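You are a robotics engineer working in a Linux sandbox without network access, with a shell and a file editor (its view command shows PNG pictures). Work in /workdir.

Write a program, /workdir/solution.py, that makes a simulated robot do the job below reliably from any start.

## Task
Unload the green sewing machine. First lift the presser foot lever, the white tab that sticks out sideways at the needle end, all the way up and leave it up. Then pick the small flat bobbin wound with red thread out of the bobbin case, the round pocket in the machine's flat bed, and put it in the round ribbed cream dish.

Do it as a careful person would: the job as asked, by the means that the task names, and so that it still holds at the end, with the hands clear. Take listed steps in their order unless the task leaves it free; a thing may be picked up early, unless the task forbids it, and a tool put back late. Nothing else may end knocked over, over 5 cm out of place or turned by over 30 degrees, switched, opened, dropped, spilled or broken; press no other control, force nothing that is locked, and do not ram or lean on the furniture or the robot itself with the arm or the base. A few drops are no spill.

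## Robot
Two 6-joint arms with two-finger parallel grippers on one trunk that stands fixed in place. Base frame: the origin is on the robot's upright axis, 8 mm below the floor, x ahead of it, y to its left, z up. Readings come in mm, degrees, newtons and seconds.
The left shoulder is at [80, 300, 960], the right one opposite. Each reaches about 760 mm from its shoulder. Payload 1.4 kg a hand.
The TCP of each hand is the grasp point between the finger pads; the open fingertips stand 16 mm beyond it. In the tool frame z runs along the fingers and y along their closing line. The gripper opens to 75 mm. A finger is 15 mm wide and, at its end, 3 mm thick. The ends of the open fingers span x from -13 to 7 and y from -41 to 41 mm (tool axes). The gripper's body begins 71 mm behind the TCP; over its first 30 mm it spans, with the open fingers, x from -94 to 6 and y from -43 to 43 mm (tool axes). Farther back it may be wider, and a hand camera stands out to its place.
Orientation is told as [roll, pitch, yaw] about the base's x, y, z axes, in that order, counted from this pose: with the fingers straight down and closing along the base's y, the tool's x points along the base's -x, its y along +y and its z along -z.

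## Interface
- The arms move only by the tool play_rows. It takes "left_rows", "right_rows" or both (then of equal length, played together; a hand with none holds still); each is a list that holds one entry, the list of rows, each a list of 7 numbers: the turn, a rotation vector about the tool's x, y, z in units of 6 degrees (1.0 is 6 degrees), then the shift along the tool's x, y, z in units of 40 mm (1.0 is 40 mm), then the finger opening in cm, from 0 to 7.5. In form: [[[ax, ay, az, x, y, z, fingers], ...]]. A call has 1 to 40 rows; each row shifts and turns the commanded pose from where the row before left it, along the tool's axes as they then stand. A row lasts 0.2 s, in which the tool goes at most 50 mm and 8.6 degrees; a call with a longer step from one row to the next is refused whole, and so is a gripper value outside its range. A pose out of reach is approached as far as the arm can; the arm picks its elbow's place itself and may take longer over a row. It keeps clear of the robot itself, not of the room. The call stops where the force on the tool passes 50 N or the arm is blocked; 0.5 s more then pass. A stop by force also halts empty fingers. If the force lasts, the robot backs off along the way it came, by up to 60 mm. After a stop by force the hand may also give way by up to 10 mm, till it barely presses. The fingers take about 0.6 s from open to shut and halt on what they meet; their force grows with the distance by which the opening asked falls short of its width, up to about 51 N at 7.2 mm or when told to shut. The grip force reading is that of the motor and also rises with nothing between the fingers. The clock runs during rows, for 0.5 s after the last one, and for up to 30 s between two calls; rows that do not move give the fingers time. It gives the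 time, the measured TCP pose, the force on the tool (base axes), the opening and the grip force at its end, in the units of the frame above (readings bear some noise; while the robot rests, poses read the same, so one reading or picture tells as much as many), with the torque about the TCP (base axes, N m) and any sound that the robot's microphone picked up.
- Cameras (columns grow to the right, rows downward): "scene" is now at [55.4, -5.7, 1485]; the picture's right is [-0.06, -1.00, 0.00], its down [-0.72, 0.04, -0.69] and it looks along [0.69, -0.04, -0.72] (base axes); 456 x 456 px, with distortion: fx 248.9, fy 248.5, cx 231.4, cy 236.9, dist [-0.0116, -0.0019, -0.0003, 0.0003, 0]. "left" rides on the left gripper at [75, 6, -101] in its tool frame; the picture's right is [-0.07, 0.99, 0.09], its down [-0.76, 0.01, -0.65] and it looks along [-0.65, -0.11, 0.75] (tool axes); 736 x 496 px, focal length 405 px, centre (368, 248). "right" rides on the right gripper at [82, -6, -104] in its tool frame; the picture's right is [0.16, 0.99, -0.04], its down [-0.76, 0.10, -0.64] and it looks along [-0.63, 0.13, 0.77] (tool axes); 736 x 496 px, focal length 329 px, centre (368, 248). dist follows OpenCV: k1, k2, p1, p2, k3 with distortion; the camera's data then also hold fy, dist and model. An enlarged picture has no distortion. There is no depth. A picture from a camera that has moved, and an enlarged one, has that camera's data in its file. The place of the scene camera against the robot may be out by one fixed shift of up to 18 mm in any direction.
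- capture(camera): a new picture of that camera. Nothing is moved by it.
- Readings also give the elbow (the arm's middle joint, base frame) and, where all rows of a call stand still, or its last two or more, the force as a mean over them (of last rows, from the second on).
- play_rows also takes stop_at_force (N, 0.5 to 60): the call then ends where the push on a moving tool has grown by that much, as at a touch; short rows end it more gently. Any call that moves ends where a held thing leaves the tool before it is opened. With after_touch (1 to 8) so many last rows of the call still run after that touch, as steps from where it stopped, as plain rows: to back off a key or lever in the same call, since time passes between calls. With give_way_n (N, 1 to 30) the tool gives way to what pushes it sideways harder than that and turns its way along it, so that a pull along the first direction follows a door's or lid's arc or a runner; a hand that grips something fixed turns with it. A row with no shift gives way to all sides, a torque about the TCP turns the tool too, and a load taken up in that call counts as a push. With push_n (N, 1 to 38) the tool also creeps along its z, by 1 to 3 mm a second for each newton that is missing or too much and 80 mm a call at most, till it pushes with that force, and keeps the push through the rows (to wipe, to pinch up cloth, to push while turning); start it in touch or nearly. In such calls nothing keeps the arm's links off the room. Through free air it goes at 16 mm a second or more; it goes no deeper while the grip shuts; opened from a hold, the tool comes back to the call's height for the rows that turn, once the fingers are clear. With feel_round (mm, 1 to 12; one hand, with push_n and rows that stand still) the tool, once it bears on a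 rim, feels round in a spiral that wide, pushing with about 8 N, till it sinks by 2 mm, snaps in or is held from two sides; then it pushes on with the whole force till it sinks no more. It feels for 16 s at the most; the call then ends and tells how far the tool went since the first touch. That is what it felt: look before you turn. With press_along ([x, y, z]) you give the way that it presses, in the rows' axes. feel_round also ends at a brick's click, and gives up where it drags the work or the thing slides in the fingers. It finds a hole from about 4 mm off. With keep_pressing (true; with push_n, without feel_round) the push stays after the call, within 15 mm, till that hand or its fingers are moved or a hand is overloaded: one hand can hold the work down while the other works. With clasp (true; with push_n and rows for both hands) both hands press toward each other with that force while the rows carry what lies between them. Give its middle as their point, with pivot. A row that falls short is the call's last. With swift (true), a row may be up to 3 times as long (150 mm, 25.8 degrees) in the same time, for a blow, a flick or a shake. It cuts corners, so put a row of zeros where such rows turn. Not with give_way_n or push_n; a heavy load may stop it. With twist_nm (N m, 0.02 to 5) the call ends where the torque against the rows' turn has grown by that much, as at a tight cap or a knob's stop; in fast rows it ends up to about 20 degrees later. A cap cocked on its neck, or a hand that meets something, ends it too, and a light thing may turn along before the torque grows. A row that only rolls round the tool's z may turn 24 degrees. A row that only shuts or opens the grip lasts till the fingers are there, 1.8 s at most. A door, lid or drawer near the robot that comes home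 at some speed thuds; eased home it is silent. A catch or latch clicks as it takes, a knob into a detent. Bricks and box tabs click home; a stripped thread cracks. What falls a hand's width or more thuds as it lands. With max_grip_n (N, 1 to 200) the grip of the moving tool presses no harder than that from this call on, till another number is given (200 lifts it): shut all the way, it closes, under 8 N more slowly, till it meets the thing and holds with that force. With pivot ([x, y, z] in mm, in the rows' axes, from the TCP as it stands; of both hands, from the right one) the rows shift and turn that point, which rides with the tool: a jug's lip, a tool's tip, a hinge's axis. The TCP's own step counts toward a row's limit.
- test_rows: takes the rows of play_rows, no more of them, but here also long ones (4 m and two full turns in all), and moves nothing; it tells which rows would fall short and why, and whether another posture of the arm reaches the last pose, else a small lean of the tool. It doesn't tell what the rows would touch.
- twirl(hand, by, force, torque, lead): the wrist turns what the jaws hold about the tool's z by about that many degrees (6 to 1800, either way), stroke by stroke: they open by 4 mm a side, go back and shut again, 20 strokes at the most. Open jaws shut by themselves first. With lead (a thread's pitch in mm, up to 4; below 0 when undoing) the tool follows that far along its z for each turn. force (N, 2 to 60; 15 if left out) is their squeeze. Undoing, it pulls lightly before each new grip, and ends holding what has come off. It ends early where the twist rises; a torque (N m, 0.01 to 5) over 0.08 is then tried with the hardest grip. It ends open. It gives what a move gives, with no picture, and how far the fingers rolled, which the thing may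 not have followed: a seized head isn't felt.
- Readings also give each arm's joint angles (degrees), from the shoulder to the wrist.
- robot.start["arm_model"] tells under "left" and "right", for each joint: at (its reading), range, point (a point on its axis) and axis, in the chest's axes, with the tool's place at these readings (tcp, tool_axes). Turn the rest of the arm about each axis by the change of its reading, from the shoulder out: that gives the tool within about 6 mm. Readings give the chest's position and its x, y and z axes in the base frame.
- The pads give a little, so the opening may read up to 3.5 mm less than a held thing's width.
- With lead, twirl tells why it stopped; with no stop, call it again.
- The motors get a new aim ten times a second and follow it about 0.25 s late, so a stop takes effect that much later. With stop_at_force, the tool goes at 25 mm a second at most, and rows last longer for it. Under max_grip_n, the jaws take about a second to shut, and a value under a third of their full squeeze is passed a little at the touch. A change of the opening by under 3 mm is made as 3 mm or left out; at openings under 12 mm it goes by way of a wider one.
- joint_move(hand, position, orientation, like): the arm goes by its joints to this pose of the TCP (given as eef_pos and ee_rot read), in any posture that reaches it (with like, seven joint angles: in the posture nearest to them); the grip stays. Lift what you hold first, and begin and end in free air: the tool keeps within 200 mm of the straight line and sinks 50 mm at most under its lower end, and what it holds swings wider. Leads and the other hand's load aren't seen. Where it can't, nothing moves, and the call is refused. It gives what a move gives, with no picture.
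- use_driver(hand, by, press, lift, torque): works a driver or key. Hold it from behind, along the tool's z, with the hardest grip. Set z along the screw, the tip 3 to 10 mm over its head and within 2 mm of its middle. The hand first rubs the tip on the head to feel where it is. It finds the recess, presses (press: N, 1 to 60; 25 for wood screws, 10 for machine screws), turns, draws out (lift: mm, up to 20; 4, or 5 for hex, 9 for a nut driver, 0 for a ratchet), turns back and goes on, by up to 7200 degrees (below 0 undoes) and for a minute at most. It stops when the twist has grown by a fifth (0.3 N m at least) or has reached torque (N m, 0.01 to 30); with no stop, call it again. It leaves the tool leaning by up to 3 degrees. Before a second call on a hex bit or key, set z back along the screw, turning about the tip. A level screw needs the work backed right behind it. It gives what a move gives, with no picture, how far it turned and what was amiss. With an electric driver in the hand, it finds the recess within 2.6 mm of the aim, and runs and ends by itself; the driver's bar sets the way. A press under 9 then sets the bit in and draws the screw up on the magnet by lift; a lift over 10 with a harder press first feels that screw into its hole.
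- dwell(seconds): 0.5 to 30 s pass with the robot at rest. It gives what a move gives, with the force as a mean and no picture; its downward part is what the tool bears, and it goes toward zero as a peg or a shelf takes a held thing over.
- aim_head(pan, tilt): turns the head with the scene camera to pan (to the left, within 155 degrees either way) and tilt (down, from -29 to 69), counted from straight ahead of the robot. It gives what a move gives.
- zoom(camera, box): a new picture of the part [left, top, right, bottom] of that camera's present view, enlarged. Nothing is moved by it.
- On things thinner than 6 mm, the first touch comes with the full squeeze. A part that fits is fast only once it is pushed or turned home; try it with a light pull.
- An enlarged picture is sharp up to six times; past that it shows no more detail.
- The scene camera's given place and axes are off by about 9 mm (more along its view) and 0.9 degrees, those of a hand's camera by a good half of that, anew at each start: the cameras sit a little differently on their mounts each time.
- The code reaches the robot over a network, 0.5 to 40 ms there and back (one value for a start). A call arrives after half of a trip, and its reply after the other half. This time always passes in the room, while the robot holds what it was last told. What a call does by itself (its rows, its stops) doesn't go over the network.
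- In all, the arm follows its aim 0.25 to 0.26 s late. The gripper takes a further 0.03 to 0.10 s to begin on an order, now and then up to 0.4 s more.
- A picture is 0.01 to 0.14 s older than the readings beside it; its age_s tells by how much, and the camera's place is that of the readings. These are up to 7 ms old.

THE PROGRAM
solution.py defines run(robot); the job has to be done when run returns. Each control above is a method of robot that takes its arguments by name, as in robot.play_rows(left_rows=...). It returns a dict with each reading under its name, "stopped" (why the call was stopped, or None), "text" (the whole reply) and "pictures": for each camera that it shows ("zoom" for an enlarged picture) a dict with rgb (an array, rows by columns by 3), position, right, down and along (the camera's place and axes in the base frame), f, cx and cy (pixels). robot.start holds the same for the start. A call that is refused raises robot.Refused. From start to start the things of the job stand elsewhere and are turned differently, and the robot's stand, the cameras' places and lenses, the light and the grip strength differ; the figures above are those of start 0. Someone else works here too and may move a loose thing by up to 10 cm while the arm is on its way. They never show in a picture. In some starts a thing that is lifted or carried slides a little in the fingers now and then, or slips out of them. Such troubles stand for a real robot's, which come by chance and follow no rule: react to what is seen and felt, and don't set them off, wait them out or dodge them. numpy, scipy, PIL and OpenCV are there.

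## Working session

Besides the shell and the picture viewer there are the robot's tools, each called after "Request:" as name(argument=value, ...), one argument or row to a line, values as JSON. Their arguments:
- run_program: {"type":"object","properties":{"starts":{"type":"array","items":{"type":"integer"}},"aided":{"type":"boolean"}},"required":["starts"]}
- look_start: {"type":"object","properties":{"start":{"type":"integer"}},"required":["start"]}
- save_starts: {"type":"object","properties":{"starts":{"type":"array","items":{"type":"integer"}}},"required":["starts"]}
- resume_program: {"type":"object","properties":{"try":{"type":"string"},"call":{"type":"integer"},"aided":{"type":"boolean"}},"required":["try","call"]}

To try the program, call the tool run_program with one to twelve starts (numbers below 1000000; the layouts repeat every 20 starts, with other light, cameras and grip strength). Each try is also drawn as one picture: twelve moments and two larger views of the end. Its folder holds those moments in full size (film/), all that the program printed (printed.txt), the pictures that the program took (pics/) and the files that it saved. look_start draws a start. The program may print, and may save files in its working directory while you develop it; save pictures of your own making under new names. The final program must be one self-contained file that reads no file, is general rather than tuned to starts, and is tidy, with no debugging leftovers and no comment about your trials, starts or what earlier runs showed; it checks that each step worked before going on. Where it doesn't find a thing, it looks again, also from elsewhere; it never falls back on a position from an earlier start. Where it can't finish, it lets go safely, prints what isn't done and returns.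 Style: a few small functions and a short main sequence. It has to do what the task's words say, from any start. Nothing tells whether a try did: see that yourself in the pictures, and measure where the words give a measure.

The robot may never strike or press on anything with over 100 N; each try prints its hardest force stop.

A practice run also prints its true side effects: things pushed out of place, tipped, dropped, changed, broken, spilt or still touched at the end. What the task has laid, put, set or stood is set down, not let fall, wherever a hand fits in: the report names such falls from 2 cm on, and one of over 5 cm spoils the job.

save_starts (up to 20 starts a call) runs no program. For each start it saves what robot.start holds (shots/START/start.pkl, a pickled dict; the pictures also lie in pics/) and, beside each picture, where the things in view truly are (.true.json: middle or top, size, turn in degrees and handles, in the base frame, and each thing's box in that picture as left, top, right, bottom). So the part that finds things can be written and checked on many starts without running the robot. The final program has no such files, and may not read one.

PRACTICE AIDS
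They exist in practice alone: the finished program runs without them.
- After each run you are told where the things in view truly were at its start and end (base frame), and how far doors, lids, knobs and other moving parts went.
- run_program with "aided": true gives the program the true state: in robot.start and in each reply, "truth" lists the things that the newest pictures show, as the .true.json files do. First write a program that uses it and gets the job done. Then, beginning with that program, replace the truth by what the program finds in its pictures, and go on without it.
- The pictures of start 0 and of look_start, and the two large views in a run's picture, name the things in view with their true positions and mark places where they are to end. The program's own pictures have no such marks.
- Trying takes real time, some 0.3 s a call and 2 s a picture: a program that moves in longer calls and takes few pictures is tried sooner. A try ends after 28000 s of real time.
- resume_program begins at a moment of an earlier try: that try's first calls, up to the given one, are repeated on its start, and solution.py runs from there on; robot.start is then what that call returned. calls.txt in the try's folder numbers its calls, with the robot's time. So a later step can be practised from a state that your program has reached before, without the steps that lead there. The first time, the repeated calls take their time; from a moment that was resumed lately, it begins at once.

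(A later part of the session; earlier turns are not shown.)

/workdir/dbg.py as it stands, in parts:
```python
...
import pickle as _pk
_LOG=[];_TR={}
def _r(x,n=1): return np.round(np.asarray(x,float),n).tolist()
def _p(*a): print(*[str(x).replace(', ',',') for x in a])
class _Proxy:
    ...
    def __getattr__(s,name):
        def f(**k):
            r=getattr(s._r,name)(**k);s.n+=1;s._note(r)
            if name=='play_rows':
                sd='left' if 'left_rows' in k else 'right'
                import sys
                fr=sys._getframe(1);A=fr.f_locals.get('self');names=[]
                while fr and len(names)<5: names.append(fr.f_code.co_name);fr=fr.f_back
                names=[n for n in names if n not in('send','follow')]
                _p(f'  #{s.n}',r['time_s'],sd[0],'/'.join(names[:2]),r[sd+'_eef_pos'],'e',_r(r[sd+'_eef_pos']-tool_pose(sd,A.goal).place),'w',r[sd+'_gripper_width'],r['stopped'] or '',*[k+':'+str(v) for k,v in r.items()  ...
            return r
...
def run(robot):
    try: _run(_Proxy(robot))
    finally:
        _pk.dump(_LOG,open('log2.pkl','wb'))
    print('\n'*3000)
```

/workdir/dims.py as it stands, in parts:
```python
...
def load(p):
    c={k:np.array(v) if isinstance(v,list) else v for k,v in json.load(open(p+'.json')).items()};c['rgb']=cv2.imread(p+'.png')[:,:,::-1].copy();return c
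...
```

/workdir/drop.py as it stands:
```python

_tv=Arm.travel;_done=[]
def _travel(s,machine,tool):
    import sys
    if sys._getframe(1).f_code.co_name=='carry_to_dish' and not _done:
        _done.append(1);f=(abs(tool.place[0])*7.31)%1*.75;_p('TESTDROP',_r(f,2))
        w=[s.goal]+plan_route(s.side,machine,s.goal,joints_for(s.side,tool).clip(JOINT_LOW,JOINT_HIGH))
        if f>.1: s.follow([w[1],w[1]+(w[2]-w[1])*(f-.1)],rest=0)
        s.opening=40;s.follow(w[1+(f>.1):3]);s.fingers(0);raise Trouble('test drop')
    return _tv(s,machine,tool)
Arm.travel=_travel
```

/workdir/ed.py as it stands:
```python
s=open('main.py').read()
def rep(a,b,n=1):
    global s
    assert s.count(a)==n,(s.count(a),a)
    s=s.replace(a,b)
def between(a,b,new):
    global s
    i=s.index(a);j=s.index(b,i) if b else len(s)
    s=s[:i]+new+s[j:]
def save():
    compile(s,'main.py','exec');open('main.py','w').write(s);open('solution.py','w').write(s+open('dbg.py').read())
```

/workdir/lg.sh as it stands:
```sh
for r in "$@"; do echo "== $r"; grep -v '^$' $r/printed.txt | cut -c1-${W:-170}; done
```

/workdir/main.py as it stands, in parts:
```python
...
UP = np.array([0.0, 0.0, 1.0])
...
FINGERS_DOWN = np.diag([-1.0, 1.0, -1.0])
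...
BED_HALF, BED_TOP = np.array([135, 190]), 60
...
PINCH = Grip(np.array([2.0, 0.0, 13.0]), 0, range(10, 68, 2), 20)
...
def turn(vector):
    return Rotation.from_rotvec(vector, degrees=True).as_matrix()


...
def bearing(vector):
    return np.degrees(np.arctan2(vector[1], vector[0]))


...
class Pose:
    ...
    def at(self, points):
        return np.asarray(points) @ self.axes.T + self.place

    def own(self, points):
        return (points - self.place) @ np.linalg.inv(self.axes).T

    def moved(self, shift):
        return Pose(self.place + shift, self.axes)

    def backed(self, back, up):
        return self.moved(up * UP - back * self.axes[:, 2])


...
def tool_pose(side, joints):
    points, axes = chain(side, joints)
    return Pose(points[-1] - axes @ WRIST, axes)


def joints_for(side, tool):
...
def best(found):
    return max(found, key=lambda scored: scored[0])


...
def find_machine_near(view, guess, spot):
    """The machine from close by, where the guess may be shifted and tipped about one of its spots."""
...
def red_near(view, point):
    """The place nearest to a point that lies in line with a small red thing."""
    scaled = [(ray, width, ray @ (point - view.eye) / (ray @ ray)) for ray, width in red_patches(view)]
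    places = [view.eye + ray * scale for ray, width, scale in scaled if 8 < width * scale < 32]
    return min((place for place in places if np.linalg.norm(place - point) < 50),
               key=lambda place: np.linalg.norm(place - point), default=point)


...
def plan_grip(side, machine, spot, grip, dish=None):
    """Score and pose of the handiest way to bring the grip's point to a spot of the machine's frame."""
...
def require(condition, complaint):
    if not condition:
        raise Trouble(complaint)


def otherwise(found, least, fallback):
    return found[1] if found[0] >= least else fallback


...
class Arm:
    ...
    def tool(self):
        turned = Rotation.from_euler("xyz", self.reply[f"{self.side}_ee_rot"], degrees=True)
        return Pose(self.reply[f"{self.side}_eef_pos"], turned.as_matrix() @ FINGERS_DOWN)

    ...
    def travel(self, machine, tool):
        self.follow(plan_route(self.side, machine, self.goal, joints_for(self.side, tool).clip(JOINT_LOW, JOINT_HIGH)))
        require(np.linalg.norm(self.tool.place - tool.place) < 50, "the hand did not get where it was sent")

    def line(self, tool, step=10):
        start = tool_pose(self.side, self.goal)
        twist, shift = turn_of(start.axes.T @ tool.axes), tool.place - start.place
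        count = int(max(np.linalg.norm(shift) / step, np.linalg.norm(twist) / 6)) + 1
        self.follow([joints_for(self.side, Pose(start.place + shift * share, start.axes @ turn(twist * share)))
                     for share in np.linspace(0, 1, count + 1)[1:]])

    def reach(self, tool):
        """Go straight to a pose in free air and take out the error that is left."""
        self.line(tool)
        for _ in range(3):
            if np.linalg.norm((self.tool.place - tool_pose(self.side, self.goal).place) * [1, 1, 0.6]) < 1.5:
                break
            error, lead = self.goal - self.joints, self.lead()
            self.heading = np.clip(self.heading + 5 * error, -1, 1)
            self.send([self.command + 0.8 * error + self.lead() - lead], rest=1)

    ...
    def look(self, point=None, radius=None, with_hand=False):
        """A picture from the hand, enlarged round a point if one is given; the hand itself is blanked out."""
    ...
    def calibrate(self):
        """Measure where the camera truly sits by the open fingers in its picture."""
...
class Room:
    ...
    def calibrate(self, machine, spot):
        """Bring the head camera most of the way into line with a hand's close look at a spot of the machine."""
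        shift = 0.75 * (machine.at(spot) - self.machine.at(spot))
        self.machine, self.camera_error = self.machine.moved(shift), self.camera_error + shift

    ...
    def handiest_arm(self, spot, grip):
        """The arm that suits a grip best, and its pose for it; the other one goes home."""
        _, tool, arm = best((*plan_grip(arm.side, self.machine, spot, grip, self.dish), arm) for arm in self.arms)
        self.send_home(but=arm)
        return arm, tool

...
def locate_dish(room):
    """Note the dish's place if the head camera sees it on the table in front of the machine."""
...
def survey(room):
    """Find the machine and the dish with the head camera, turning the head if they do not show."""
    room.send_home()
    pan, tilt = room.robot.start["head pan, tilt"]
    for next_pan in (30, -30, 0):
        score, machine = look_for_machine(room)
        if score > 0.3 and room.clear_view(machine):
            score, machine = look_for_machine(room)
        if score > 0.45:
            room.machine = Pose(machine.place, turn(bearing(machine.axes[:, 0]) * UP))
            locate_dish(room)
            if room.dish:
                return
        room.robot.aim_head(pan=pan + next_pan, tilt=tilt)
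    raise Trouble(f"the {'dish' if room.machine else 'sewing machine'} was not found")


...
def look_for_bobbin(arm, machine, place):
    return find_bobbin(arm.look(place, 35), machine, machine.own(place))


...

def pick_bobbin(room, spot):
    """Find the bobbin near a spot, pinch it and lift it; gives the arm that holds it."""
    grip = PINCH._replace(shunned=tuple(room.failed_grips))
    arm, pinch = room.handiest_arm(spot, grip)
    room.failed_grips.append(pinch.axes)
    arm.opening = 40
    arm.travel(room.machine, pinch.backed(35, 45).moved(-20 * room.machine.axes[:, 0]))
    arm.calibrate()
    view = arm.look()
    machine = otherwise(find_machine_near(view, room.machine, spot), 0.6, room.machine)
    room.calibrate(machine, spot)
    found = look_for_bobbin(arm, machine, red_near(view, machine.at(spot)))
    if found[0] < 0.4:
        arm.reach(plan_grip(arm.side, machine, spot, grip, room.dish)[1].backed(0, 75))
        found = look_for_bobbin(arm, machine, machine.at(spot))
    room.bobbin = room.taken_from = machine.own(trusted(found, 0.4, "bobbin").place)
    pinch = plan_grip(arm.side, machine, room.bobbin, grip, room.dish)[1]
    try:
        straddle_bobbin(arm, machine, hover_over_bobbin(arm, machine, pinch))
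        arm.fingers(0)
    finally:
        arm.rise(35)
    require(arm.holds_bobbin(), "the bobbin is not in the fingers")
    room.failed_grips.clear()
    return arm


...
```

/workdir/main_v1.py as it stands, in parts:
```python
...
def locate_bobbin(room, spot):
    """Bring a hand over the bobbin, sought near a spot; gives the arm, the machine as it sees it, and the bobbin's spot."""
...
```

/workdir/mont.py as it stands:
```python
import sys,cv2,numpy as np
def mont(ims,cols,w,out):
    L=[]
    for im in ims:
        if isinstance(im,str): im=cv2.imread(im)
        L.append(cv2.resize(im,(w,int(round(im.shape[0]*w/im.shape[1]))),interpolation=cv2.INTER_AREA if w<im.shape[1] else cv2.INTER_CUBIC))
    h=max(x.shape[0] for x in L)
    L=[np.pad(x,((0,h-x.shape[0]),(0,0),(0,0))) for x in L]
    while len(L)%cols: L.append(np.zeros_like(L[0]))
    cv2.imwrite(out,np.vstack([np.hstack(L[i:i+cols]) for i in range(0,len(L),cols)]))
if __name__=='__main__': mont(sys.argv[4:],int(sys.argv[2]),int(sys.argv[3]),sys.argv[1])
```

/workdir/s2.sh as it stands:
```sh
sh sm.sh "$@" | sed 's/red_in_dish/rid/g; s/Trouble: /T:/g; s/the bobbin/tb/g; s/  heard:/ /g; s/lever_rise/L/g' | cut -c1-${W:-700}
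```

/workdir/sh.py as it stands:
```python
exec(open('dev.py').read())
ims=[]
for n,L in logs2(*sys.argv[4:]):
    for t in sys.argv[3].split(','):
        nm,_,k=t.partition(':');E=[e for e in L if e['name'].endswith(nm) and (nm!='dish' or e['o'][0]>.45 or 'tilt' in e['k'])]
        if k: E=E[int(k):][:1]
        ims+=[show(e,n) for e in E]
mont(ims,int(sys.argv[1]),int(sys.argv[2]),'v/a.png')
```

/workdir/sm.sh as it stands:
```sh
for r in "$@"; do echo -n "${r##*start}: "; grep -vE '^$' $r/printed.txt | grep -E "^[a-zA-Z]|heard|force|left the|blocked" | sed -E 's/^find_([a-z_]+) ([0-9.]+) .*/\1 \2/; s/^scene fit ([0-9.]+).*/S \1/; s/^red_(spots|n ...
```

```bash
cd /workdir && cp main.py main_v6.py && python - <<'E'
d=open('dbg.py').read()
d=d.replace("""                _p(f'  #{s.n}'""","""                _J.append(dict(n=s.n,side=sd,who=names[:2],goal=A.goal.copy(),cmd=A.command.copy(),head=A.heading.copy(),q=r[sd+'_joint angles'],pos=r[sd+'_eef_pos'],rot=r[sd+'_ee_rot']))
                _p(f'  #{s.n}'""").replace("_LOG=[];","_LOG=[];_J=[];").replace("_pk.dump(_LOG,open('log2.pkl','wb'))","_pk.dump(_LOG,open('log2.pkl','wb'));_pk.dump(_J,open('j.pkl','wb'))")
open('dbg.py','w').write(d)
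exec(open('ed.py').read())
rep('''        self.line(tool)
        for _ in range(3):
''','''        self.line(tool)
        require(np.linalg.norm(self.tool.place - tool.place) < 20, "the hand did not get where it was sent")
        for _ in range(3):
''')
rep('''        if score > 0.45:
            room.machine = Pose(machine.place, turn(bearing(machine.axes[:, 0]) * UP))
            locate_dish(room)
            if room.dish:
                return
''','''        if score > (0.6 if room.dish else 0.45):
            room.machine = Pose(machine.place, turn(bearing(machine.axes[:, 0]) * UP))
            locate_dish(room)
        if room.dish:
            return
''')
between('def pick_bobbin','    pinch = plan_grip(arm.side, machine, room.bobbin','''def locate_bobbin(room, arm, spot, grip):
    """The poses of the machine and of the bobbin near a spot, as a hand above them finds them."""
    view, machine = arm.look(), room.machine
    if spot[2] >= BED_TOP:
        machine = otherwise(find_machine_near(view, machine, spot), 0.6, machine)
        room.calibrate(machine, spot)
    place = red_near(view, machine.at(spot))
    score, bobbin = look_for_bobbin(arm, machine, place)
    if score < 0.55 or np.linalg.norm(bobbin.place - place) > 12:
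        pinch = plan_grip(arm.side, machine, spot, grip, room.dish)[1]
        arm.reach(pinch.backed(40, 30).moved(place - machine.at(spot)))
        score, bobbin = look_for_bobbin(arm, machine, red_near(arm.look(), place))
    miss = bobbin.place - machine.at(spot)
    require(score > 0.4 and abs(miss[2]) < 30, "the bobbin was not found")
    return machine.moved(miss.clip(-20, 20)), bobbin


def pick_bobbin(room, spot):
    """Find the bobbin near a spot, pinch it and lift it; gives the arm that holds it."""
    grip = PINCH._replace(shunned=tuple(room.failed_grips))
    arm, pinch = room.handiest_arm(spot, grip)
    room.failed_grips.append(pinch.axes)
    arm.opening = 40
    arm.travel(room.machine, pinch.backed(35, 45).moved(-20 * room.machine.axes[:, 0]))
    arm.calibrate()
    machine, bobbin = locate_bobbin(room, arm, spot, grip)
    room.bobbin = room.taken_from = machine.own(bobbin.place)
''')
rep('''        _, tool, arm = best((*plan_grip(arm.side, self.machine, spot, grip, self.dish), arm) for arm in self.arms)
''','''        score, tool, arm = best((*plan_grip(arm.side, self.machine, spot, grip, self.dish), arm) for arm in self.arms)
        require(score > -15000, "neither hand has room or reach for it")
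''')
save()
E
cat main.py dbg.py drop.py > solution.py
```

```text
(no output)
```

Request:
run_program(
  starts=[142,127,130],
)

```text
start 142: the program ran to its end; ended at 166 s after 115 calls; force stops 0; side effects: none; picture: runs/023_start142/film.png
truly, at the start (base frame, mm): presser foot lever middle [456.0, 456.0, 873.0], slid to 13.2 (shut 0.0, open 13.0); wound bobbin middle [580.0, 334.0, 833.0], turned 177.0 degrees; ramekin middle [516.0, 189.0, 797.0], turned 12.0 degrees; stiff leather strap middle [289.0, 371.0, 775.0], turned -50.0 degrees; sewing machine middle [596.0, 433.0, 909.0], turned -3.0 degrees; potted money plant middle [266.0, 612.0, 898.0], turned -3.0 degrees; sewing machine switch middle [732.0, 283.0, 791.0], slid to -0.0 (shut 0.0, open 22.0); hand wheel middle [799.0, 441.0, 978.0], turned to -0.0 degrees (shut 0.0, open 360.0)
truly, at the end (base frame, mm): presser foot lever middle [456.0, 456.0, 886.0], slid to 0.0 (shut 0.0, open 13.0); wound bobbin middle [441.0, 217.0, 787.0], turned 101.0 degrees; ramekin middle [444.0, 218.0, 797.0], turned 12.0 degrees; stiff leather strap middle [289.0, 371.0, 775.0], turned -50.0 degrees; potted money plant middle [266.0, 612.0, 898.0], turned -3.0 degrees; sewing run key middle [564.0, 401.0, 993.0], slid to -0.0 (shut 0.0, open 3.0); sewing machine middle [596.0, 433.0, 909.0], turned -3.0 degrees; book middle [-54.0, 636.0, 754.0], turned -5.0 degrees; book middle [-55.0, 636.0, 720.0], turned -3.0 degrees; book middle [-54.0, 636.0, 694.0], turned -5.0 degrees
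truly, parts that move: presser foot lever slides from 0 (shut) to 13 (open) mm: 13.2 at the start, -0 to 13.2 on the way, 0 at the end; sewing machine switch slides from 0 (shut) to 22 (open) mm: -0 at the start, -0 to -0 on the way, -0 at the end; hand wheel turns from 0 (shut) to 360 (open) degrees: -0 at the start, -0 to -0 on the way, -0 at the end; needle bar slides from 0 (shut) to 19 (open) mm: -0 at the start, -0 to -0 on the way, -0 at the end; stitch length dial turns from 0 (shut) to 120 (open) degrees: 0 at the start, 0 to 0 on the way, 0 at the end; bobbin winder switch slides from 0 (shut) to 22 (open) mm: 0 at the start, 0 to 0 on the way, 0 at the end; sewing run key slides from 0 (shut) to 3 (open) mm: -0 at the start, -0 to -0 on the way, -0 at the end; left craft sideboard door turns from 0 (shut) to 100 (open) degrees: 18.2 at the start, 18.2 to 18.2 on the way, 18.2 at the end

start 127: the program ran to its end; ended at 248 s after 195 calls; force stops 0; side effects: none; picture: runs/023_start127/film.png
truly, at the start (base frame, mm): presser foot lever middle [729.0, 25.0, 884.0], slid to 13.2 (shut 0.0, open 13.0); ramekin middle [558.0, -185.0, 805.0], turned 160.0 degrees; book middle [455.0, 492.0, 772.0], turned -45.0 degrees; book middle [454.0, 492.0, 735.0], turned -43.0 degrees; stiff leather strap middle [486.0, 97.0, 785.0], turned -38.0 degrees; book middle [455.0, 492.0, 708.0], turned -45.0 degrees; book middle [333.0, 567.0, 1051.0], turned -44.0 degrees; book middle [453.0, 493.0, 679.0], turned -43.0 degrees; potted money plant middle [648.0, 224.0, 909.0], turned -55.0 degrees; sewing machine switch middle [828.0, -285.0, 801.0], slid to -0.0 (shut 0.0, open 22.0); book middle [458.0, 489.0, 1258.0], turned -43.0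 degrees
truly, at the end (base frame, mm): presser foot lever middle [732.0, 27.0, 897.0], slid to 0.0 (shut 0.0, open 13.0); wound bobbin middle [800.0, -155.0, 850.0], turned -28.0 degrees; ramekin middle [558.0, -185.0, 805.0], turned 160.0 degrees; book middle [455.0, 492.0, 772.0], turned -45.0 degrees; book middle [454.0, 492.0, 735.0], turned -43.0 degrees; stiff leather strap middle [486.0, 97.0, 785.0], turned -38.0 degrees; book middle [455.0, 492.0, 708.0], turned -45.0 degrees; book middle [333.0, 567.0, 1051.0], turned -44.0 degrees; book middle [453.0, 493.0, 679.0], turned -43.0 degrees; potted money plant middle [648.0, 224.0, 909.0], turned -55.0 degrees; book middle [458.0, 489.0, 1258.0], turned -43.0 degrees; sewing machine switch middle [829.0, -283.0, 801.0], slid to -0.0 (shut 0.0, open 22.0)
truly, parts that move: presser foot lever slides from 0 (shut) to 13 (open) mm: 13.2 at the start, 0 to 13.2 on the way, 0 at the end; sewing machine switch slides from 0 (shut) to 22 (open) mm: -0 at the start, -0 to -0 on the way, -0 at the end; sewing run key slides from 0 (shut) to 3 (open) mm: -0 at the start, -0 to -0 on the way, -0 at the end; stitch length dial turns from 0 (shut) to 120 (open) degrees: 0 at the start, 0 to 0 on the way, 0 at the end; needle bar slides from 0 (shut) to 19 (open) mm: -0 at the start, -0 to -0 on the way, -0 at the end; bobbin winder switch slides from 0 (shut) to 22 (open) mm: 0 at the start, 0 to 0 on the way, 0 at the end; hand wheel turns from 0 (shut) to 360 (open) degrees: -0 at the start, -0 to -0 on the way, 0 at the end

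start 130: the program ran to its end; ended at 394 s after 320 calls; force stops 0; side effects: none; picture: runs/023_start130/film.png
truly, at the start (base frame, mm): presser foot lever middle [530.0, 464.0, 887.0], slid to 13.2 (shut 0.0, open 13.0); ramekin middle [514.0, 204.0, 810.0], turned -20.0 degrees; stiff leather strap middle [340.0, 349.0, 788.0], turned 9.0 degrees; needle bar middle [566.0, 442.0, 901.0], slid to -0.0 (shut 0.0, open 19.0); potted money plant middle [363.0, 573.0, 912.0], turned 47.0 degrees; sewing machine middle [670.0, 440.0, 923.0], turned -4.0 degrees; stitch length dial middle [806.0, 386.0, 912.0], turned to 0.0 degrees (shut 0.0, open 120.0)
truly, at the end (base frame, mm): presser foot lever middle [531.0, 465.0, 900.0], slid to 0.0 (shut 0.0, open 13.0); wound bobbin middle [522.0, 204.0, 801.0], turned -4.0 degrees; ramekin middle [514.0, 204.0, 810.0], turned -20.0 degrees; stiff leather strap middle [340.0, 349.0, 788.0], turned 9.0 degrees; potted money plant middle [363.0, 573.0, 912.0], turned 47.0 degrees; book middle [22.0, 649.0, 769.0], turned -5.0 degrees; book middle [21.0, 649.0, 735.0], turned -4.0 degrees; sewing run key middle [638.0, 409.0, 1007.0], slid to -0.0 (shut 0.0, open 3.0); book middle [22.0, 649.0, 707.0], turned -5.0 degrees; book middle [20.0, 649.0, 681.0], turned -4.0 degrees
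truly, parts that move: presser foot lever slides from 0 (shut) to 13 (open) mm: 13.2 at the start, 0 to 13.2 on the way, 0 at the end; needle bar slides from 0 (shut) to 19 (open) mm: -0 at the start, -0 to -0 on the way, -0 at the end; stitch length dial turns from 0 (shut) to 120 (open) degrees: 0 at the start, 0 to 0 on the way, 0 at the end; sewing run key slides from 0 (shut) to 3 (open) mm: -0 at the start, -0 to -0 on the way, -0 at the end; sewing machine switch slides from 0 (shut) to 22 (open) mm: -0 at the start, -0 to -0 on the way, -0 at the end; bobbin winder switch slides from 0 (shut) to 22 (open) mm: 0 at the start, 0 to 0 on the way, 0 at the end; hand wheel turns from 0 (shut) to 360 (open) degrees: -0 at the start, -0 to -0 on the way, -0 at the end; left craft sideboard door turns from 0 (shut) to 100 (open) degrees: 11.7 at the start, 11.7 to 11.7 on the way, 11.7 at the end
```

```bash
cd /workdir && W=150 sh lg.sh runs/023_start127 | sed -n '28,200p' | grep -v 'reach/\|scene_dish\|^find_machine \|scene fit'; W=900 sh s2.sh runs/023_*
```

```text
  #33 46.5 r travel/_travel [707.4,-188.9,903.9] e [1.6,-1.1,1.8] w 39.9 
find_machine_near 0.87 [748.3,-143.2,829.2] up [2.6,1.3] yaw 46.6 
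find_bobbin 0.88 [748.8,-144.2,829.0] up [2.5,1.3] yaw 46.6 
  #37 51.1 r line/reach [739.4,-151.6,882.7] e [1.0,-1.0,1.5] w 39.9 
find_bobbin 0.76 [745.9,-156.7,844.8] up [2.4,1.6] yaw 46.6 
  #43 55.5 r line/reach [737.2,-162.4,898.9] e [0.6,0.6,1.7] w 39.9 
find_bobbin 0.82 [744.4,-161.0,845.1] up [2.5,1.4] yaw 46.6 
  #46 56.8 r line/reach [734.2,-166.0,893.7] e [-2.5,0.3,-4.0] w 39.9 
find_bobbin 0.52 [744.7,-157.9,847.9] up [11.2,10.5] yaw 136.6 
  #52 62.8 r line/reach [737.4,-163.3,868.4] e [0.8,1.4,1.0] w 39.9 
  #54 65.5 r line/straddle_bobbin [736.9,-164.0,857.8] e [0.3,0.7,2.4] w 39.9 
find_bobbin 0.4 [752.3,-151.4,845.1] up [2.6,1.2] yaw 46.6 
  #57 68.0 r fingers/pick_bobbin [737.9,-166.4,860.7] e [1.3,-1.7,5.3] w 0.0 
  #58 69.7 r line/rise [736.9,-169.1,890.1] e [0.3,-4.4,-0.3] w 0.0 
Trouble: the bobbin is not in the fingers
  #59 75.0 r send_home/survey [393.0,-299.3,885.6] e [-0.1,0.4,1.0] w 0.0 
red_in_dish 0.0
red_spots [[-108.2,18.9,65.0]]
  #67 82.7 r travel/_travel [685.7,-150.4,909.8] e [-0.5,0.4,1.4] w 40.0 
find_machine_near 0.8 [735.2,-147.9,835.2] up [3.4,1.7] yaw 47.0 
find_bobbin 0.85 [749.4,-149.4,828.4] up [3.4,1.8] yaw 47.0 
  #71 85.6 r line/reach [690.5,-139.7,892.9] e [-1.5,-0.6,-0.6] w 40.0 
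find_bobbin 0.86 [751.5,-149.5,829.1] up [3.4,1.9] yaw 47.0 
  #77 91.1 r line/reach [739.5,-147.6,888.0] e [-1.4,-0.4,2.0] w 40.0 
find_bobbin 0.86 [749.6,-163.6,844.4] up [3.4,1.6] yaw 47.0 
  #83 95.5 r line/reach [738.3,-160.4,901.2] e [-1.2,0.8,-0.2] w 40.0 
find_bobbin 0.46 [748.6,-161.0,843.8] up [3.4,1.7] yaw 47.0 
  #86 98.7 r line/reach [738.9,-160.4,865.7] e [-0.6,0.8,1.3] w 40.0 
  #87 100.4 r line/straddle_bobbin [739.9,-161.8,854.2] e [0.4,-0.6,1.8] w 40.0 
find_bobbin 0.29 [765.2,-157.4,847.8] up [-2.7,-4.4] yaw -43.2 
  #90 103.0 r fingers/pick_bobbin [741.7,-156.6,854.6] e [2.2,4.6,2.2] w 19.5 
  #91 104.7 r line/rise [740.2,-158.6,887.0] e [0.7,2.6,-0.4] w 19.5 
TESTDROP 0.3
  #92 106.7 r _travel/carry_to_dish [717.8,-163.7,928.8] e [-2.3,0.8,-2.4] w 19.5 
  #93 108.8 r _travel/carry_to_dish [639.2,-176.3,931.3] e [1.1,0.1,-1.1] w 39.5 
  #94 110.2 r fingers/_travel [635.8,-177.1,929.4] e [-2.3,-0.7,-3.0] w 0.0 
Trouble: test drop
  #95 114.0 r send_home/survey [394.0,-300.9,883.7] e [0.9,-1.2,-0.9] w 0.0 
red_in_dish 0.0
red_spots [[-122.0,25.6,65.0],[-236.8,-347.6,5.0]]
  #103 121.3 r travel/_travel [672.6,-173.5,914.7] e [-1.2,0.4,0.8] w 40.0 
find_machine_near 0.77 [720.9,-151.8,834.8] up [3.4,1.6] yaw 47.3 
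find_bobbin 0.82 [725.2,-152.7,835.8] up [3.6,1.7] yaw 47.3 
  #107 126.0 r line/reach [717.5,-156.7,869.8] e [0.5,-2.3,1.8] w 40.0 
find_bobbin 0.59 [740.7,-177.6,862.8] up [12.8,-55.5] yaw 12.8 
  #113 132.0 r line/reach [719.0,-181.2,890.0] e [0.2,0.5,-1.5] w 40.0 
find_bobbin 0.38 [765.3,-176.8,859.5] up [-15.5,-6.8] yaw -45.2 
  #116 134.7 r line/reach [723.7,-180.9,887.9] e [2.7,0.4,5.6] w 40.0 
  #120 139.2 r line/straddle_bobbin [723.1,-181.1,870.1] e [-0.3,-0.2,-1.0] w 40.0 
find_bobbin 0.38 [757.6,-177.7,854.7] up [3.4,1.5] yaw 47.3 
  #123 141.8 r fingers/pick_bobbin [723.2,-181.1,870.6] e [-0.2,-0.2,-0.5] w 0.0 
  #124 143.5 r line/rise [716.4,-182.4,903.7] e [0.8,-0.1,-0.2] w 0.0 
Trouble: the bobbin is not in the fingers
  #125 148.4 r send_home/survey [392.4,-299.0,885.1] e [-0.7,0.7,0.5] w 0.0 
red_in_dish 0.0
red_spots [[-72.5,-30.0,65.0]]
  #133 156.4 r travel/_travel [738.7,-177.2,903.9] e [-0.6,0.4,2.7] w 40.0 
find_machine_near 0.72 [799.8,-156.3,831.8] up [3.3,1.5] yaw 48.1 
find_bobbin 0.82 [807.0,-153.1,831.6] up [3.3,1.7] yaw 48.1 
  #137 161.5 r line/reach [765.3,-162.3,876.1] e [-2.2,-1.5,-11.3] w 40.0 
  #138 163.2 r line/rise [761.9,-163.8,917.5] e [0.6,-1.8,-3.5] w 40.0 
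Trouble: the hand did not get where it was sent
  #139 168.5 r send_home/survey [392.5,-298.5,886.5] e [-0.6,1.2,1.9] w 40.0 
red_in_dish 0.0
red_spots [[-72.2,-29.9,65.0]]
  #147 176.6 r travel/_travel [742.8,-179.9,901.6] e [0.1,-1.5,2.8] w 40.0 
find_machine_near 0.68 [806.0,-160.8,831.0] up [3.0,1.3] yaw 50.2 
find_bobbin 0.84 [806.6,-153.0,832.2] up [3.0,1.6] yaw 50.2 
  #151 181.4 r line/reach [768.1,-161.4,885.1] e [-0.1,-0.9,-3.8] w 40.0 
  #152 183.2 r line/rise [761.9,-162.7,925.2] e [-0.1,-1.0,2.7] w 40.0 
Trouble: the hand did not get where it was sent
  #153 188.4 r send_home/survey [393.5,-299.4,886.1] e [0.4,0.3,1.5] w 40.0 
red_in_dish 0.0
red_spots [[-72.1,-29.8,65.0]]
  #161 196.5 r travel/_travel [746.0,-183.5,901.2] e [-2.1,-1.8,3.5] w 40.0 
find_machine_near 0.7 [808.1,-166.0,828.2] up [2.0,1.3] yaw 52.1 
find_bobbin 0.83 [806.4,-153.2,832.2] up [2.1,1.4] yaw 52.1 
  #165 201.3 r line/reach [770.4,-161.3,889.8] e [-0.4,-1.1,-2.0] w 40.0 
  #166 203.1 r line/rise [765.3,-162.6,924.8] e [0.6,-1.2,-0.6] w 40.0 
Trouble: the hand did not get where it was sent
  #167 208.3 r send_home/survey [393.1,-301.5,887.2] e [0.0,-1.8,2.6] w 40.0 
red_in_dish 0.0
red_spots [[-72.0,-29.8,65.0]]
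  #175 216.7 r travel/_travel [749.7,-188.8,897.2] e [-1.1,-2.4,1.8] w 40.0 
find_machine_near 0.72 [803.0,-158.4,831.3] up [3.0,1.4] yaw 49.0 
find_bobbin 0.84 [806.6,-152.9,832.2] up [3.0,1.6] yaw 49.0 
  #179 221.4 r line/reach [766.5,-162.1,882.0] e [-1.6,-1.7,-6.9] w 40.0 
  #180 223.1 r line/rise [762.4,-162.9,924.8] e [0.4,-1.2,2.3] w 40.0 
Trouble: the hand did not get where it was sent
  #181 228.3 r send_home/survey [391.1,-300.2,885.9] e [-2.0,-0.5,1.3] w 40.0 
red_in_dish 0.0
red_spots [[-72.2,-30.0,65.0]]
  #189 236.8 r travel/_travel [746.8,-184.4,900.4] e [-1.1,-2.0,3.4] w 40.0 
find_machine_near 0.7 [805.3,-160.1,831.0] up [3.1,1.3] yaw 49.8 
find_bobbin 0.84 [806.5,-152.9,832.2] up [3.1,1.6] yaw 49.8 
  #193 241.4 r line/reach [767.7,-162.8,887.0] e [-0.4,-2.3,-1.8] w 40.0 
  #194 243.1 r line/rise [761.1,-162.4,930.9] e [-0.8,-0.7,8.5] w 40.0 
Trouble: the hand did not get where it was sent
Not done: the lever is up, but the bobbin is not in the dish.
  #195 248.3 r send_home/withdraw [390.9,-299.9,884.9] e [-2.2,-0.2,0.3] w 40.0 
127: S.89 scene_dish.94 [558.8,-194.3,778.2] up [0.0,0.0] yaw 46.4 [89.5,42.7] f.98 m.78 m.81 #17 w30.2 click m.84 L 12.0 S.88 scene_dish.93 [564.6,-188.0,771.4] up [0.0,0.0] yaw 45.9 [89.5,42.8] m.87 b.88 b.76 b.82 b.52 b.4 T:tb is not in the fingers S.88 scene_dish.92 [561.4,-183.3,769.9] up [0.0,0.0] yaw 45.9 [89.3,42.8] rid.0 m.8 b.85 b.86 b.86 b.46 b.29 TESTDROP.3 T:test drop S.85 scene_dish.92 [559.1,-186.4,770.3] up [0.0,0.0] yaw 45.9 [89.3,42.7] rid.0 m.77 b.82 b.59 b.38 b.38 T:tb is not in the fingers S.86 scene_dish.92 [558.9,-186.1,769.9] up [0.0,0.0] yaw 45.9 [89.4,42.8] rid.0 m.72 b.82 T:the hand did not get where it was sent S.85 scene_dish.92 [562.2,-187.3,767.5] up [0.0,0.0] yaw 46.0 [89.3,42.8] rid.0 m.68 b.84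 T:the hand did not get where it was sent S.85 scene_dish.92 [567.5,-191.0,766.4] up [0.0,0.0] yaw 45.9 [89.4,42.9] rid.0 m.7 b.83 T:the hand did not get where it w
130: S.6 S.82 scene_dish 1.0 [522.3,211.1,790.2] up [-0.0,0.0] yaw 86.8 [86.7,44.7] f.96 m.85 m.82 #20 w34.4 click m.87 L 12.0 S.85 scene_dish.99 [507.7,205.7,812.7] up [-0.0,0.0] yaw 86.7 [86.7,44.6] m.86 b.73 b.77 b.8 b.82 b.84 b.86 TESTDROP.51 #70 w40.3 thud T:test drop S.83 scene_dish 1.0 [531.6,218.1,810.3] up [-0.0,0.0] yaw 86.7 [86.6,44.7] rid.0 b.7 b.74 b.77 b.76 b.82 T:the hand did not get where it was sent S.83 scene_dish 1.0 [532.1,218.2,809.7] up [-0.0,0.0] yaw 86.7 [86.7,44.6] rid.0 b.77 b.76 b.77 b.78 b.79 b.81 T:the hand did not get where it was sent S.83 scene_dish.99 [531.7,218.1,810.3] up [-0.0,0.0] yaw 86.7 [86.7,44.5] rid.0 b.68 b.71 b.78 b.79 b.79 T:the hand did not get where it was sent S.84 scene_dish.99 [531.8,218.1,810.2] up [-0.0,0.0] yaw 86.7 [86.7,44.6] rid.0 b.68 b.71 T:the hand did not get where it was sent S.83 scene_dish 1.0 [531.6,218.1,810.3] up [-0.0,-0
142: S.56 S.78 scene_dish.98 [521.0,168.2,772.7] up [0.0,0.0] yaw 86.0 [87.9,46.9] f.87 m.89 m.87 #22 w32.8 click m.65 L 16.0 S.76 scene_dish.98 [516.1,181.1,769.1] up [0.0,0.0] yaw 86.0 [87.9,46.8] f.83 m.79 b.62 b.61 b.71 TESTDROP.17 #53 w39.6 thud T:test drop S.76 scene_dish 1.0 [513.0,188.7,771.1] up [0.0,0.0] yaw 86.0 [88.1,46.5] rid.0 f.87 b.18 b.0 T:tb was not found S.74 scene_dish.95 [440.2,218.1,771.2] up [0.0,0.0] yaw 85.9 [87.5,46.8] rid.0 f.86 b.81 b.83 b.84 d.78 d.63 d.81 rid 1.0 
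```

```bash
cd /workdir && cat > t41.py <<'E'
exec(open('dev.py').read())
np.set_printoptions(precision=2)
J=pickle.load(open(sys.argv[1]+'/j.pkl','rb'));lo,hi=map(int,sys.argv[2:4])
for e in J:
    if not lo<=e['n']<=hi: continue
    T=Pose(e['pos'],Rotation.from_euler('xyz',e['rot'],degrees=True).as_matrix()@FINGERS_DOWN);q=joints_for(e['side'],T);r=np.array(e['q'])[[1,3,4]]
    print(e['n'],e['who'][0][:5],'goal',e['goal'][1:4],'cmd',(e['cmd']-e['goal'])[1:4],'est',(q-e['goal'])[1:4],'read',r-e['goal'][1:4],'ez %.1f'%(T.place-tool_pose(e['side'],e['goal']).place)[2])
E
python t41.py runs/023_start127 30 60
```

```text
33 trave goal [56.05 57.42 10.81] cmd [ 0.51  0.65 -0.55] est [ 0.26 -0.88  0.55] read [ 0.35 -1.12  0.69] ez 1.8
37 line goal [75.34 24.   25.21] cmd [0.54 0.   0.15] est [-0.09  0.   -0.19] read [-0.14  0.1  -0.21] ez 1.5
38 reach goal [75.34 24.   25.21] cmd [0.61 0.   0.3 ] est [-0.28  1.13 -0.75] read [-0.04  0.6  -0.41] ez -2.8
39 reach goal [75.34 24.   25.21] cmd [0.83 0.   0.91] est [0.28 0.61 0.09] read [ 0.56 -0.1   0.49] ez -8.0
40 reach goal [75.34 24.   25.21] cmd [-0.54  0.    0.67] est [0.29 0.   0.96] read [ 1.46 -2.4   2.19] ez -5.8
43 line goal [73.49 24.   27.38] cmd [-1.11  0.    0.15] est [-0.14  0.    0.02] read [ 1.21 -2.7   1.42] ez 1.7
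46 line goal [73.33 24.19 27.44] cmd [-1.11  0.63  0.15] est [-0.67  1.76 -0.37] read [-0.53  1.41 -0.14] ez -4.0
47 reach goal [73.33 24.19 27.44] cmd [ 1.07 -0.19  0.44] est [ 0.62 -0.19  0.47] read [ 1.07 -1.19  1.06] ez -6.9
48 reach goal [73.33 24.19 27.44] cmd [-1.06  0.3  -0.63] est [ 0.37 -0.19 -0.3 ] read [ 0.47 -0.39 -0.24] ez -1.9
49 reach goal [73.33 24.19 27.44] cmd [-1.36  0.8   0.12] est [-0.42  0.52  0.49] read [-0.03 -0.29  0.86] ez -0.5
52 line goal [72.37 33.01 19.54] cmd [-0.38  0.65 -0.55] est [ 0.19 -0.46  0.02] read [ 0.13 -0.31 -0.04] ez 1.0
53 reach goal [72.37 33.01 19.54] cmd [-1.26  1.02 -0.57] est [-0.54  1.37 -0.9 ] read [-0.47  1.19 -0.84] ez -1.2
54 line goal [72.74 35.01 17.18] cmd [ 0.53  0.65 -0.55] est [-0.41  0.43 -0.32] read [-0.24 -0.01 -0.08] ez 2.4
57 finge goal [72.74 35.01 17.18] cmd [ 0.53  0.65 -0.55] est [-0.53  0.23 -0.27] read [-0.34 -0.21  0.02] ez 5.3
58 line goal [72.73 27.06 25.13] cmd [ 0.53 -0.05  0.15] est [-0.38  0.82 -0.42] read [ 0.07 -0.16  0.17] ez -0.3
59 send_ goal [26.75 93.48 60.66] cmd [ 0.34  0.65 -0.55] est [-0.18  0.01  0.07] read [-0.15  0.02  0.04] ez 1.0
```

```bash
cd /workdir && W=150 sh lg.sh runs/019_start127 | sed -n '2,38p' | grep -v 'reach/\|fingers/'; W=150 sh lg.sh runs/023_start127 | sed -n '2,42p' | grep -v 'fingers/'; python sh.py 4 420 find_bobbin runs/023_start127
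```

```text
find_machine 0.91 [823.3,-92.7,777.7] up [0.0,-0.0] yaw 46.6 
scene fit 0.89 [821.6,-91.6,778.1]
  #6 7.8 r travel/lift_lever [629.3,9.3,921.3] e [-1.2,-0.6,-0.5] w 46.0 
find_fingers 0.96 [-1.1,4.2,3.4] up [50.3,13.3] yaw -75.1 
find_machine_near 0.79 [721.8,42.9,879.1] up [1.4,1.1] yaw 46.8 
  #10 11.8 r line/reach [679.4,22.2,873.4] e [-1.1,-0.6,-0.4] w 0.0 
find_machine_near 0.8 [727.0,43.0,879.6] up [2.8,1.4] yaw 46.4 
  #12 15.3 r line/reach [718.8,36.6,857.6] e [-0.1,-0.5,0.6] w 0.0 
  #18 24.3 r line/lift_lever [660.2,10.7,891.5] e [-0.7,-1.5,-0.9] w 14.4 
find_machine_near 0.84 [725.2,46.6,879.0] up [2.2,2.3] yaw 46.4 
lever_rise 12.0
  #20 30.5 r send_home/survey [393.7,-299.9,882.4] e [0.6,-0.2,-2.2] w 14.4 
find_machine 0.96 [829.9,-85.5,771.9] up [0.0,-0.0] yaw 45.8 
scene fit 0.9 [829.1,-84.4,771.5]
red_spots [[-107.5,19.8,65.0],[-235.9,-348.2,5.0]]
red_spots [[-107.6,19.7,65.0]]
  #30 38.4 r travel/pick_bobbin [706.6,-188.7,906.5] e [0.8,-1.0,4.3] w 40.4 
find_machine_near 0.83 [748.1,-144.4,828.9] up [2.6,1.2] yaw 47.0 
red_near [748.2,-144.7,828.7]
red_near [748.1,-144.6,828.5]
find_bobbin 0.87 [748.6,-144.2,828.8] up [2.5,1.3] yaw 47.0 
  #34 42.9 r line/reach [738.3,-152.2,881.6] e [-0.3,-1.6,0.4] w 40.4 
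red_near [754.5,-148.6,844.3]
find_bobbin 0.86 [746.9,-154.8,843.6] up [2.4,1.5] yaw 47.0 
  #40 47.1 r line/reach [736.0,-161.4,897.2] e [-0.8,-0.3,1.2] w 40.4 
red_near [748.3,-156.7,842.7]
find_bobbin 0.84 [745.8,-159.1,843.5] up [2.4,1.5] yaw 47.0 
  #43 48.4 r line/reach [737.4,-164.8,907.1] e [0.3,-0.4,10.9] w 40.4 
find_machine 0.91 [823.3,-92.7,777.7] up [0.0,-0.0] yaw 46.6 
scene fit 0.89 [821.6,-91.6,778.1]
scene_dish 0.94 [558.8,-194.3,778.2] up [0.0,0.0] yaw 46.4 [89.5,42.7]
  #6 7.8 r travel/_travel [629.4,8.8,921.3] e [-1.1,-1.1,-0.5] w 46.0 
find_fingers 0.98 [-1.0,4.2,3.4] up [50.1,13.5] yaw -74.9 
find_machine_near 0.78 [721.6,42.8,879.1] up [1.5,1.1] yaw 46.9 
  #10 11.8 r line/reach [678.5,21.5,872.8] e [-1.9,-1.2,-1.1] w 0.0 
  #11 12.7 r reach/lift_lever [681.5,23.3,875.5] e [1.1,0.6,1.6] w 0.0 
  #12 13.7 r reach/lift_lever [680.2,23.0,873.2] e [-0.2,0.3,-0.7] w 0.0 
find_machine_near 0.81 [725.3,42.7,880.2] up [2.2,2.3] yaw 46.6 
  #14 17.3 r line/reach [717.1,35.9,859.2] e [0.0,-0.9,1.6] w 0.0 
  #21 31.9 r line/lift_lever [659.0,9.5,891.4] e [-0.2,-2.4,-1.7] w 13.9 
find_machine_near 0.84 [725.5,46.5,878.8] up [2.2,2.2] yaw 46.4 
lever_rise 12.0
  #23 38.4 r send_home/survey [393.8,-301.5,885.2] e [0.7,-1.8,0.6] w 13.9 
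find_machine 0.96 [830.0,-85.4,771.6] up [0.0,-0.0] yaw 46.2 
scene fit 0.88 [829.1,-84.5,771.4]
scene_dish 0.93 [564.6,-188.0,771.4] up [0.0,0.0] yaw 45.9 [89.5,42.8]
red_spots [[-108.3,19.5,65.0],[-235.8,-347.9,5.0]]
red_spots [[-107.8,19.7,65.0]]
  #33 46.5 r travel/_travel [707.4,-188.9,903.9] e [1.6,-1.1,1.8] w 39.9 
find_machine_near 0.87 [748.3,-143.2,829.2] up [2.6,1.3] yaw 46.6 
find_bobbin 0.88 [748.8,-144.2,829.0] up [2.5,1.3] yaw 46.6 
  #37 51.1 r line/reach [739.4,-151.6,882.7] e [1.0,-1.0,1.5] w 39.9 
  #38 52.1 r reach/hover_over_bobbin [738.2,-151.2,878.4] e [-0.2,-0.6,-2.8] w 39.9 
  #39 53.0 r reach/hover_over_bobbin [736.2,-150.8,873.2] e [-2.2,-0.2,-8.0] w 39.9 
  #40 53.9 r reach/hover_over_bobbin [735.4,-150.3,875.4] e [-3.0,0.3,-5.8] w 39.9 
find_bobbin 0.76 [745.9,-156.7,844.8] up [2.4,1.6] yaw 46.6 
  #43 55.5 r line/reach [737.2,-162.4,898.9] e [0.6,0.6,1.7] w 39.9 
find_bobbin 0.82 [744.4,-161.0,845.1] up [2.5,1.4] yaw 46.6 
  #46 56.8 r line/reach [734.2,-166.0,893.7] e [-2.5,0.3,-4.0] w 39.9 
  #47 57.8 r reach/hover_over_bobbin [735.4,-166.7,890.8] e [-1.3,-0.4,-6.9] w 39.9 
  #48 58.7 r reach/hover_over_bobbin [737.7,-167.0,895.8] e [1.0,-0.7,-1.9] w 39.9 
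  #49 59.6 r reach/hover_over_bobbin [734.5,-165.7,897.2] e [-2.2,0.6,-0.5] w 39.9 
find_bobbin 0.52 [744.7,-157.9,847.9] up [11.2,10.5] yaw 136.6 
```

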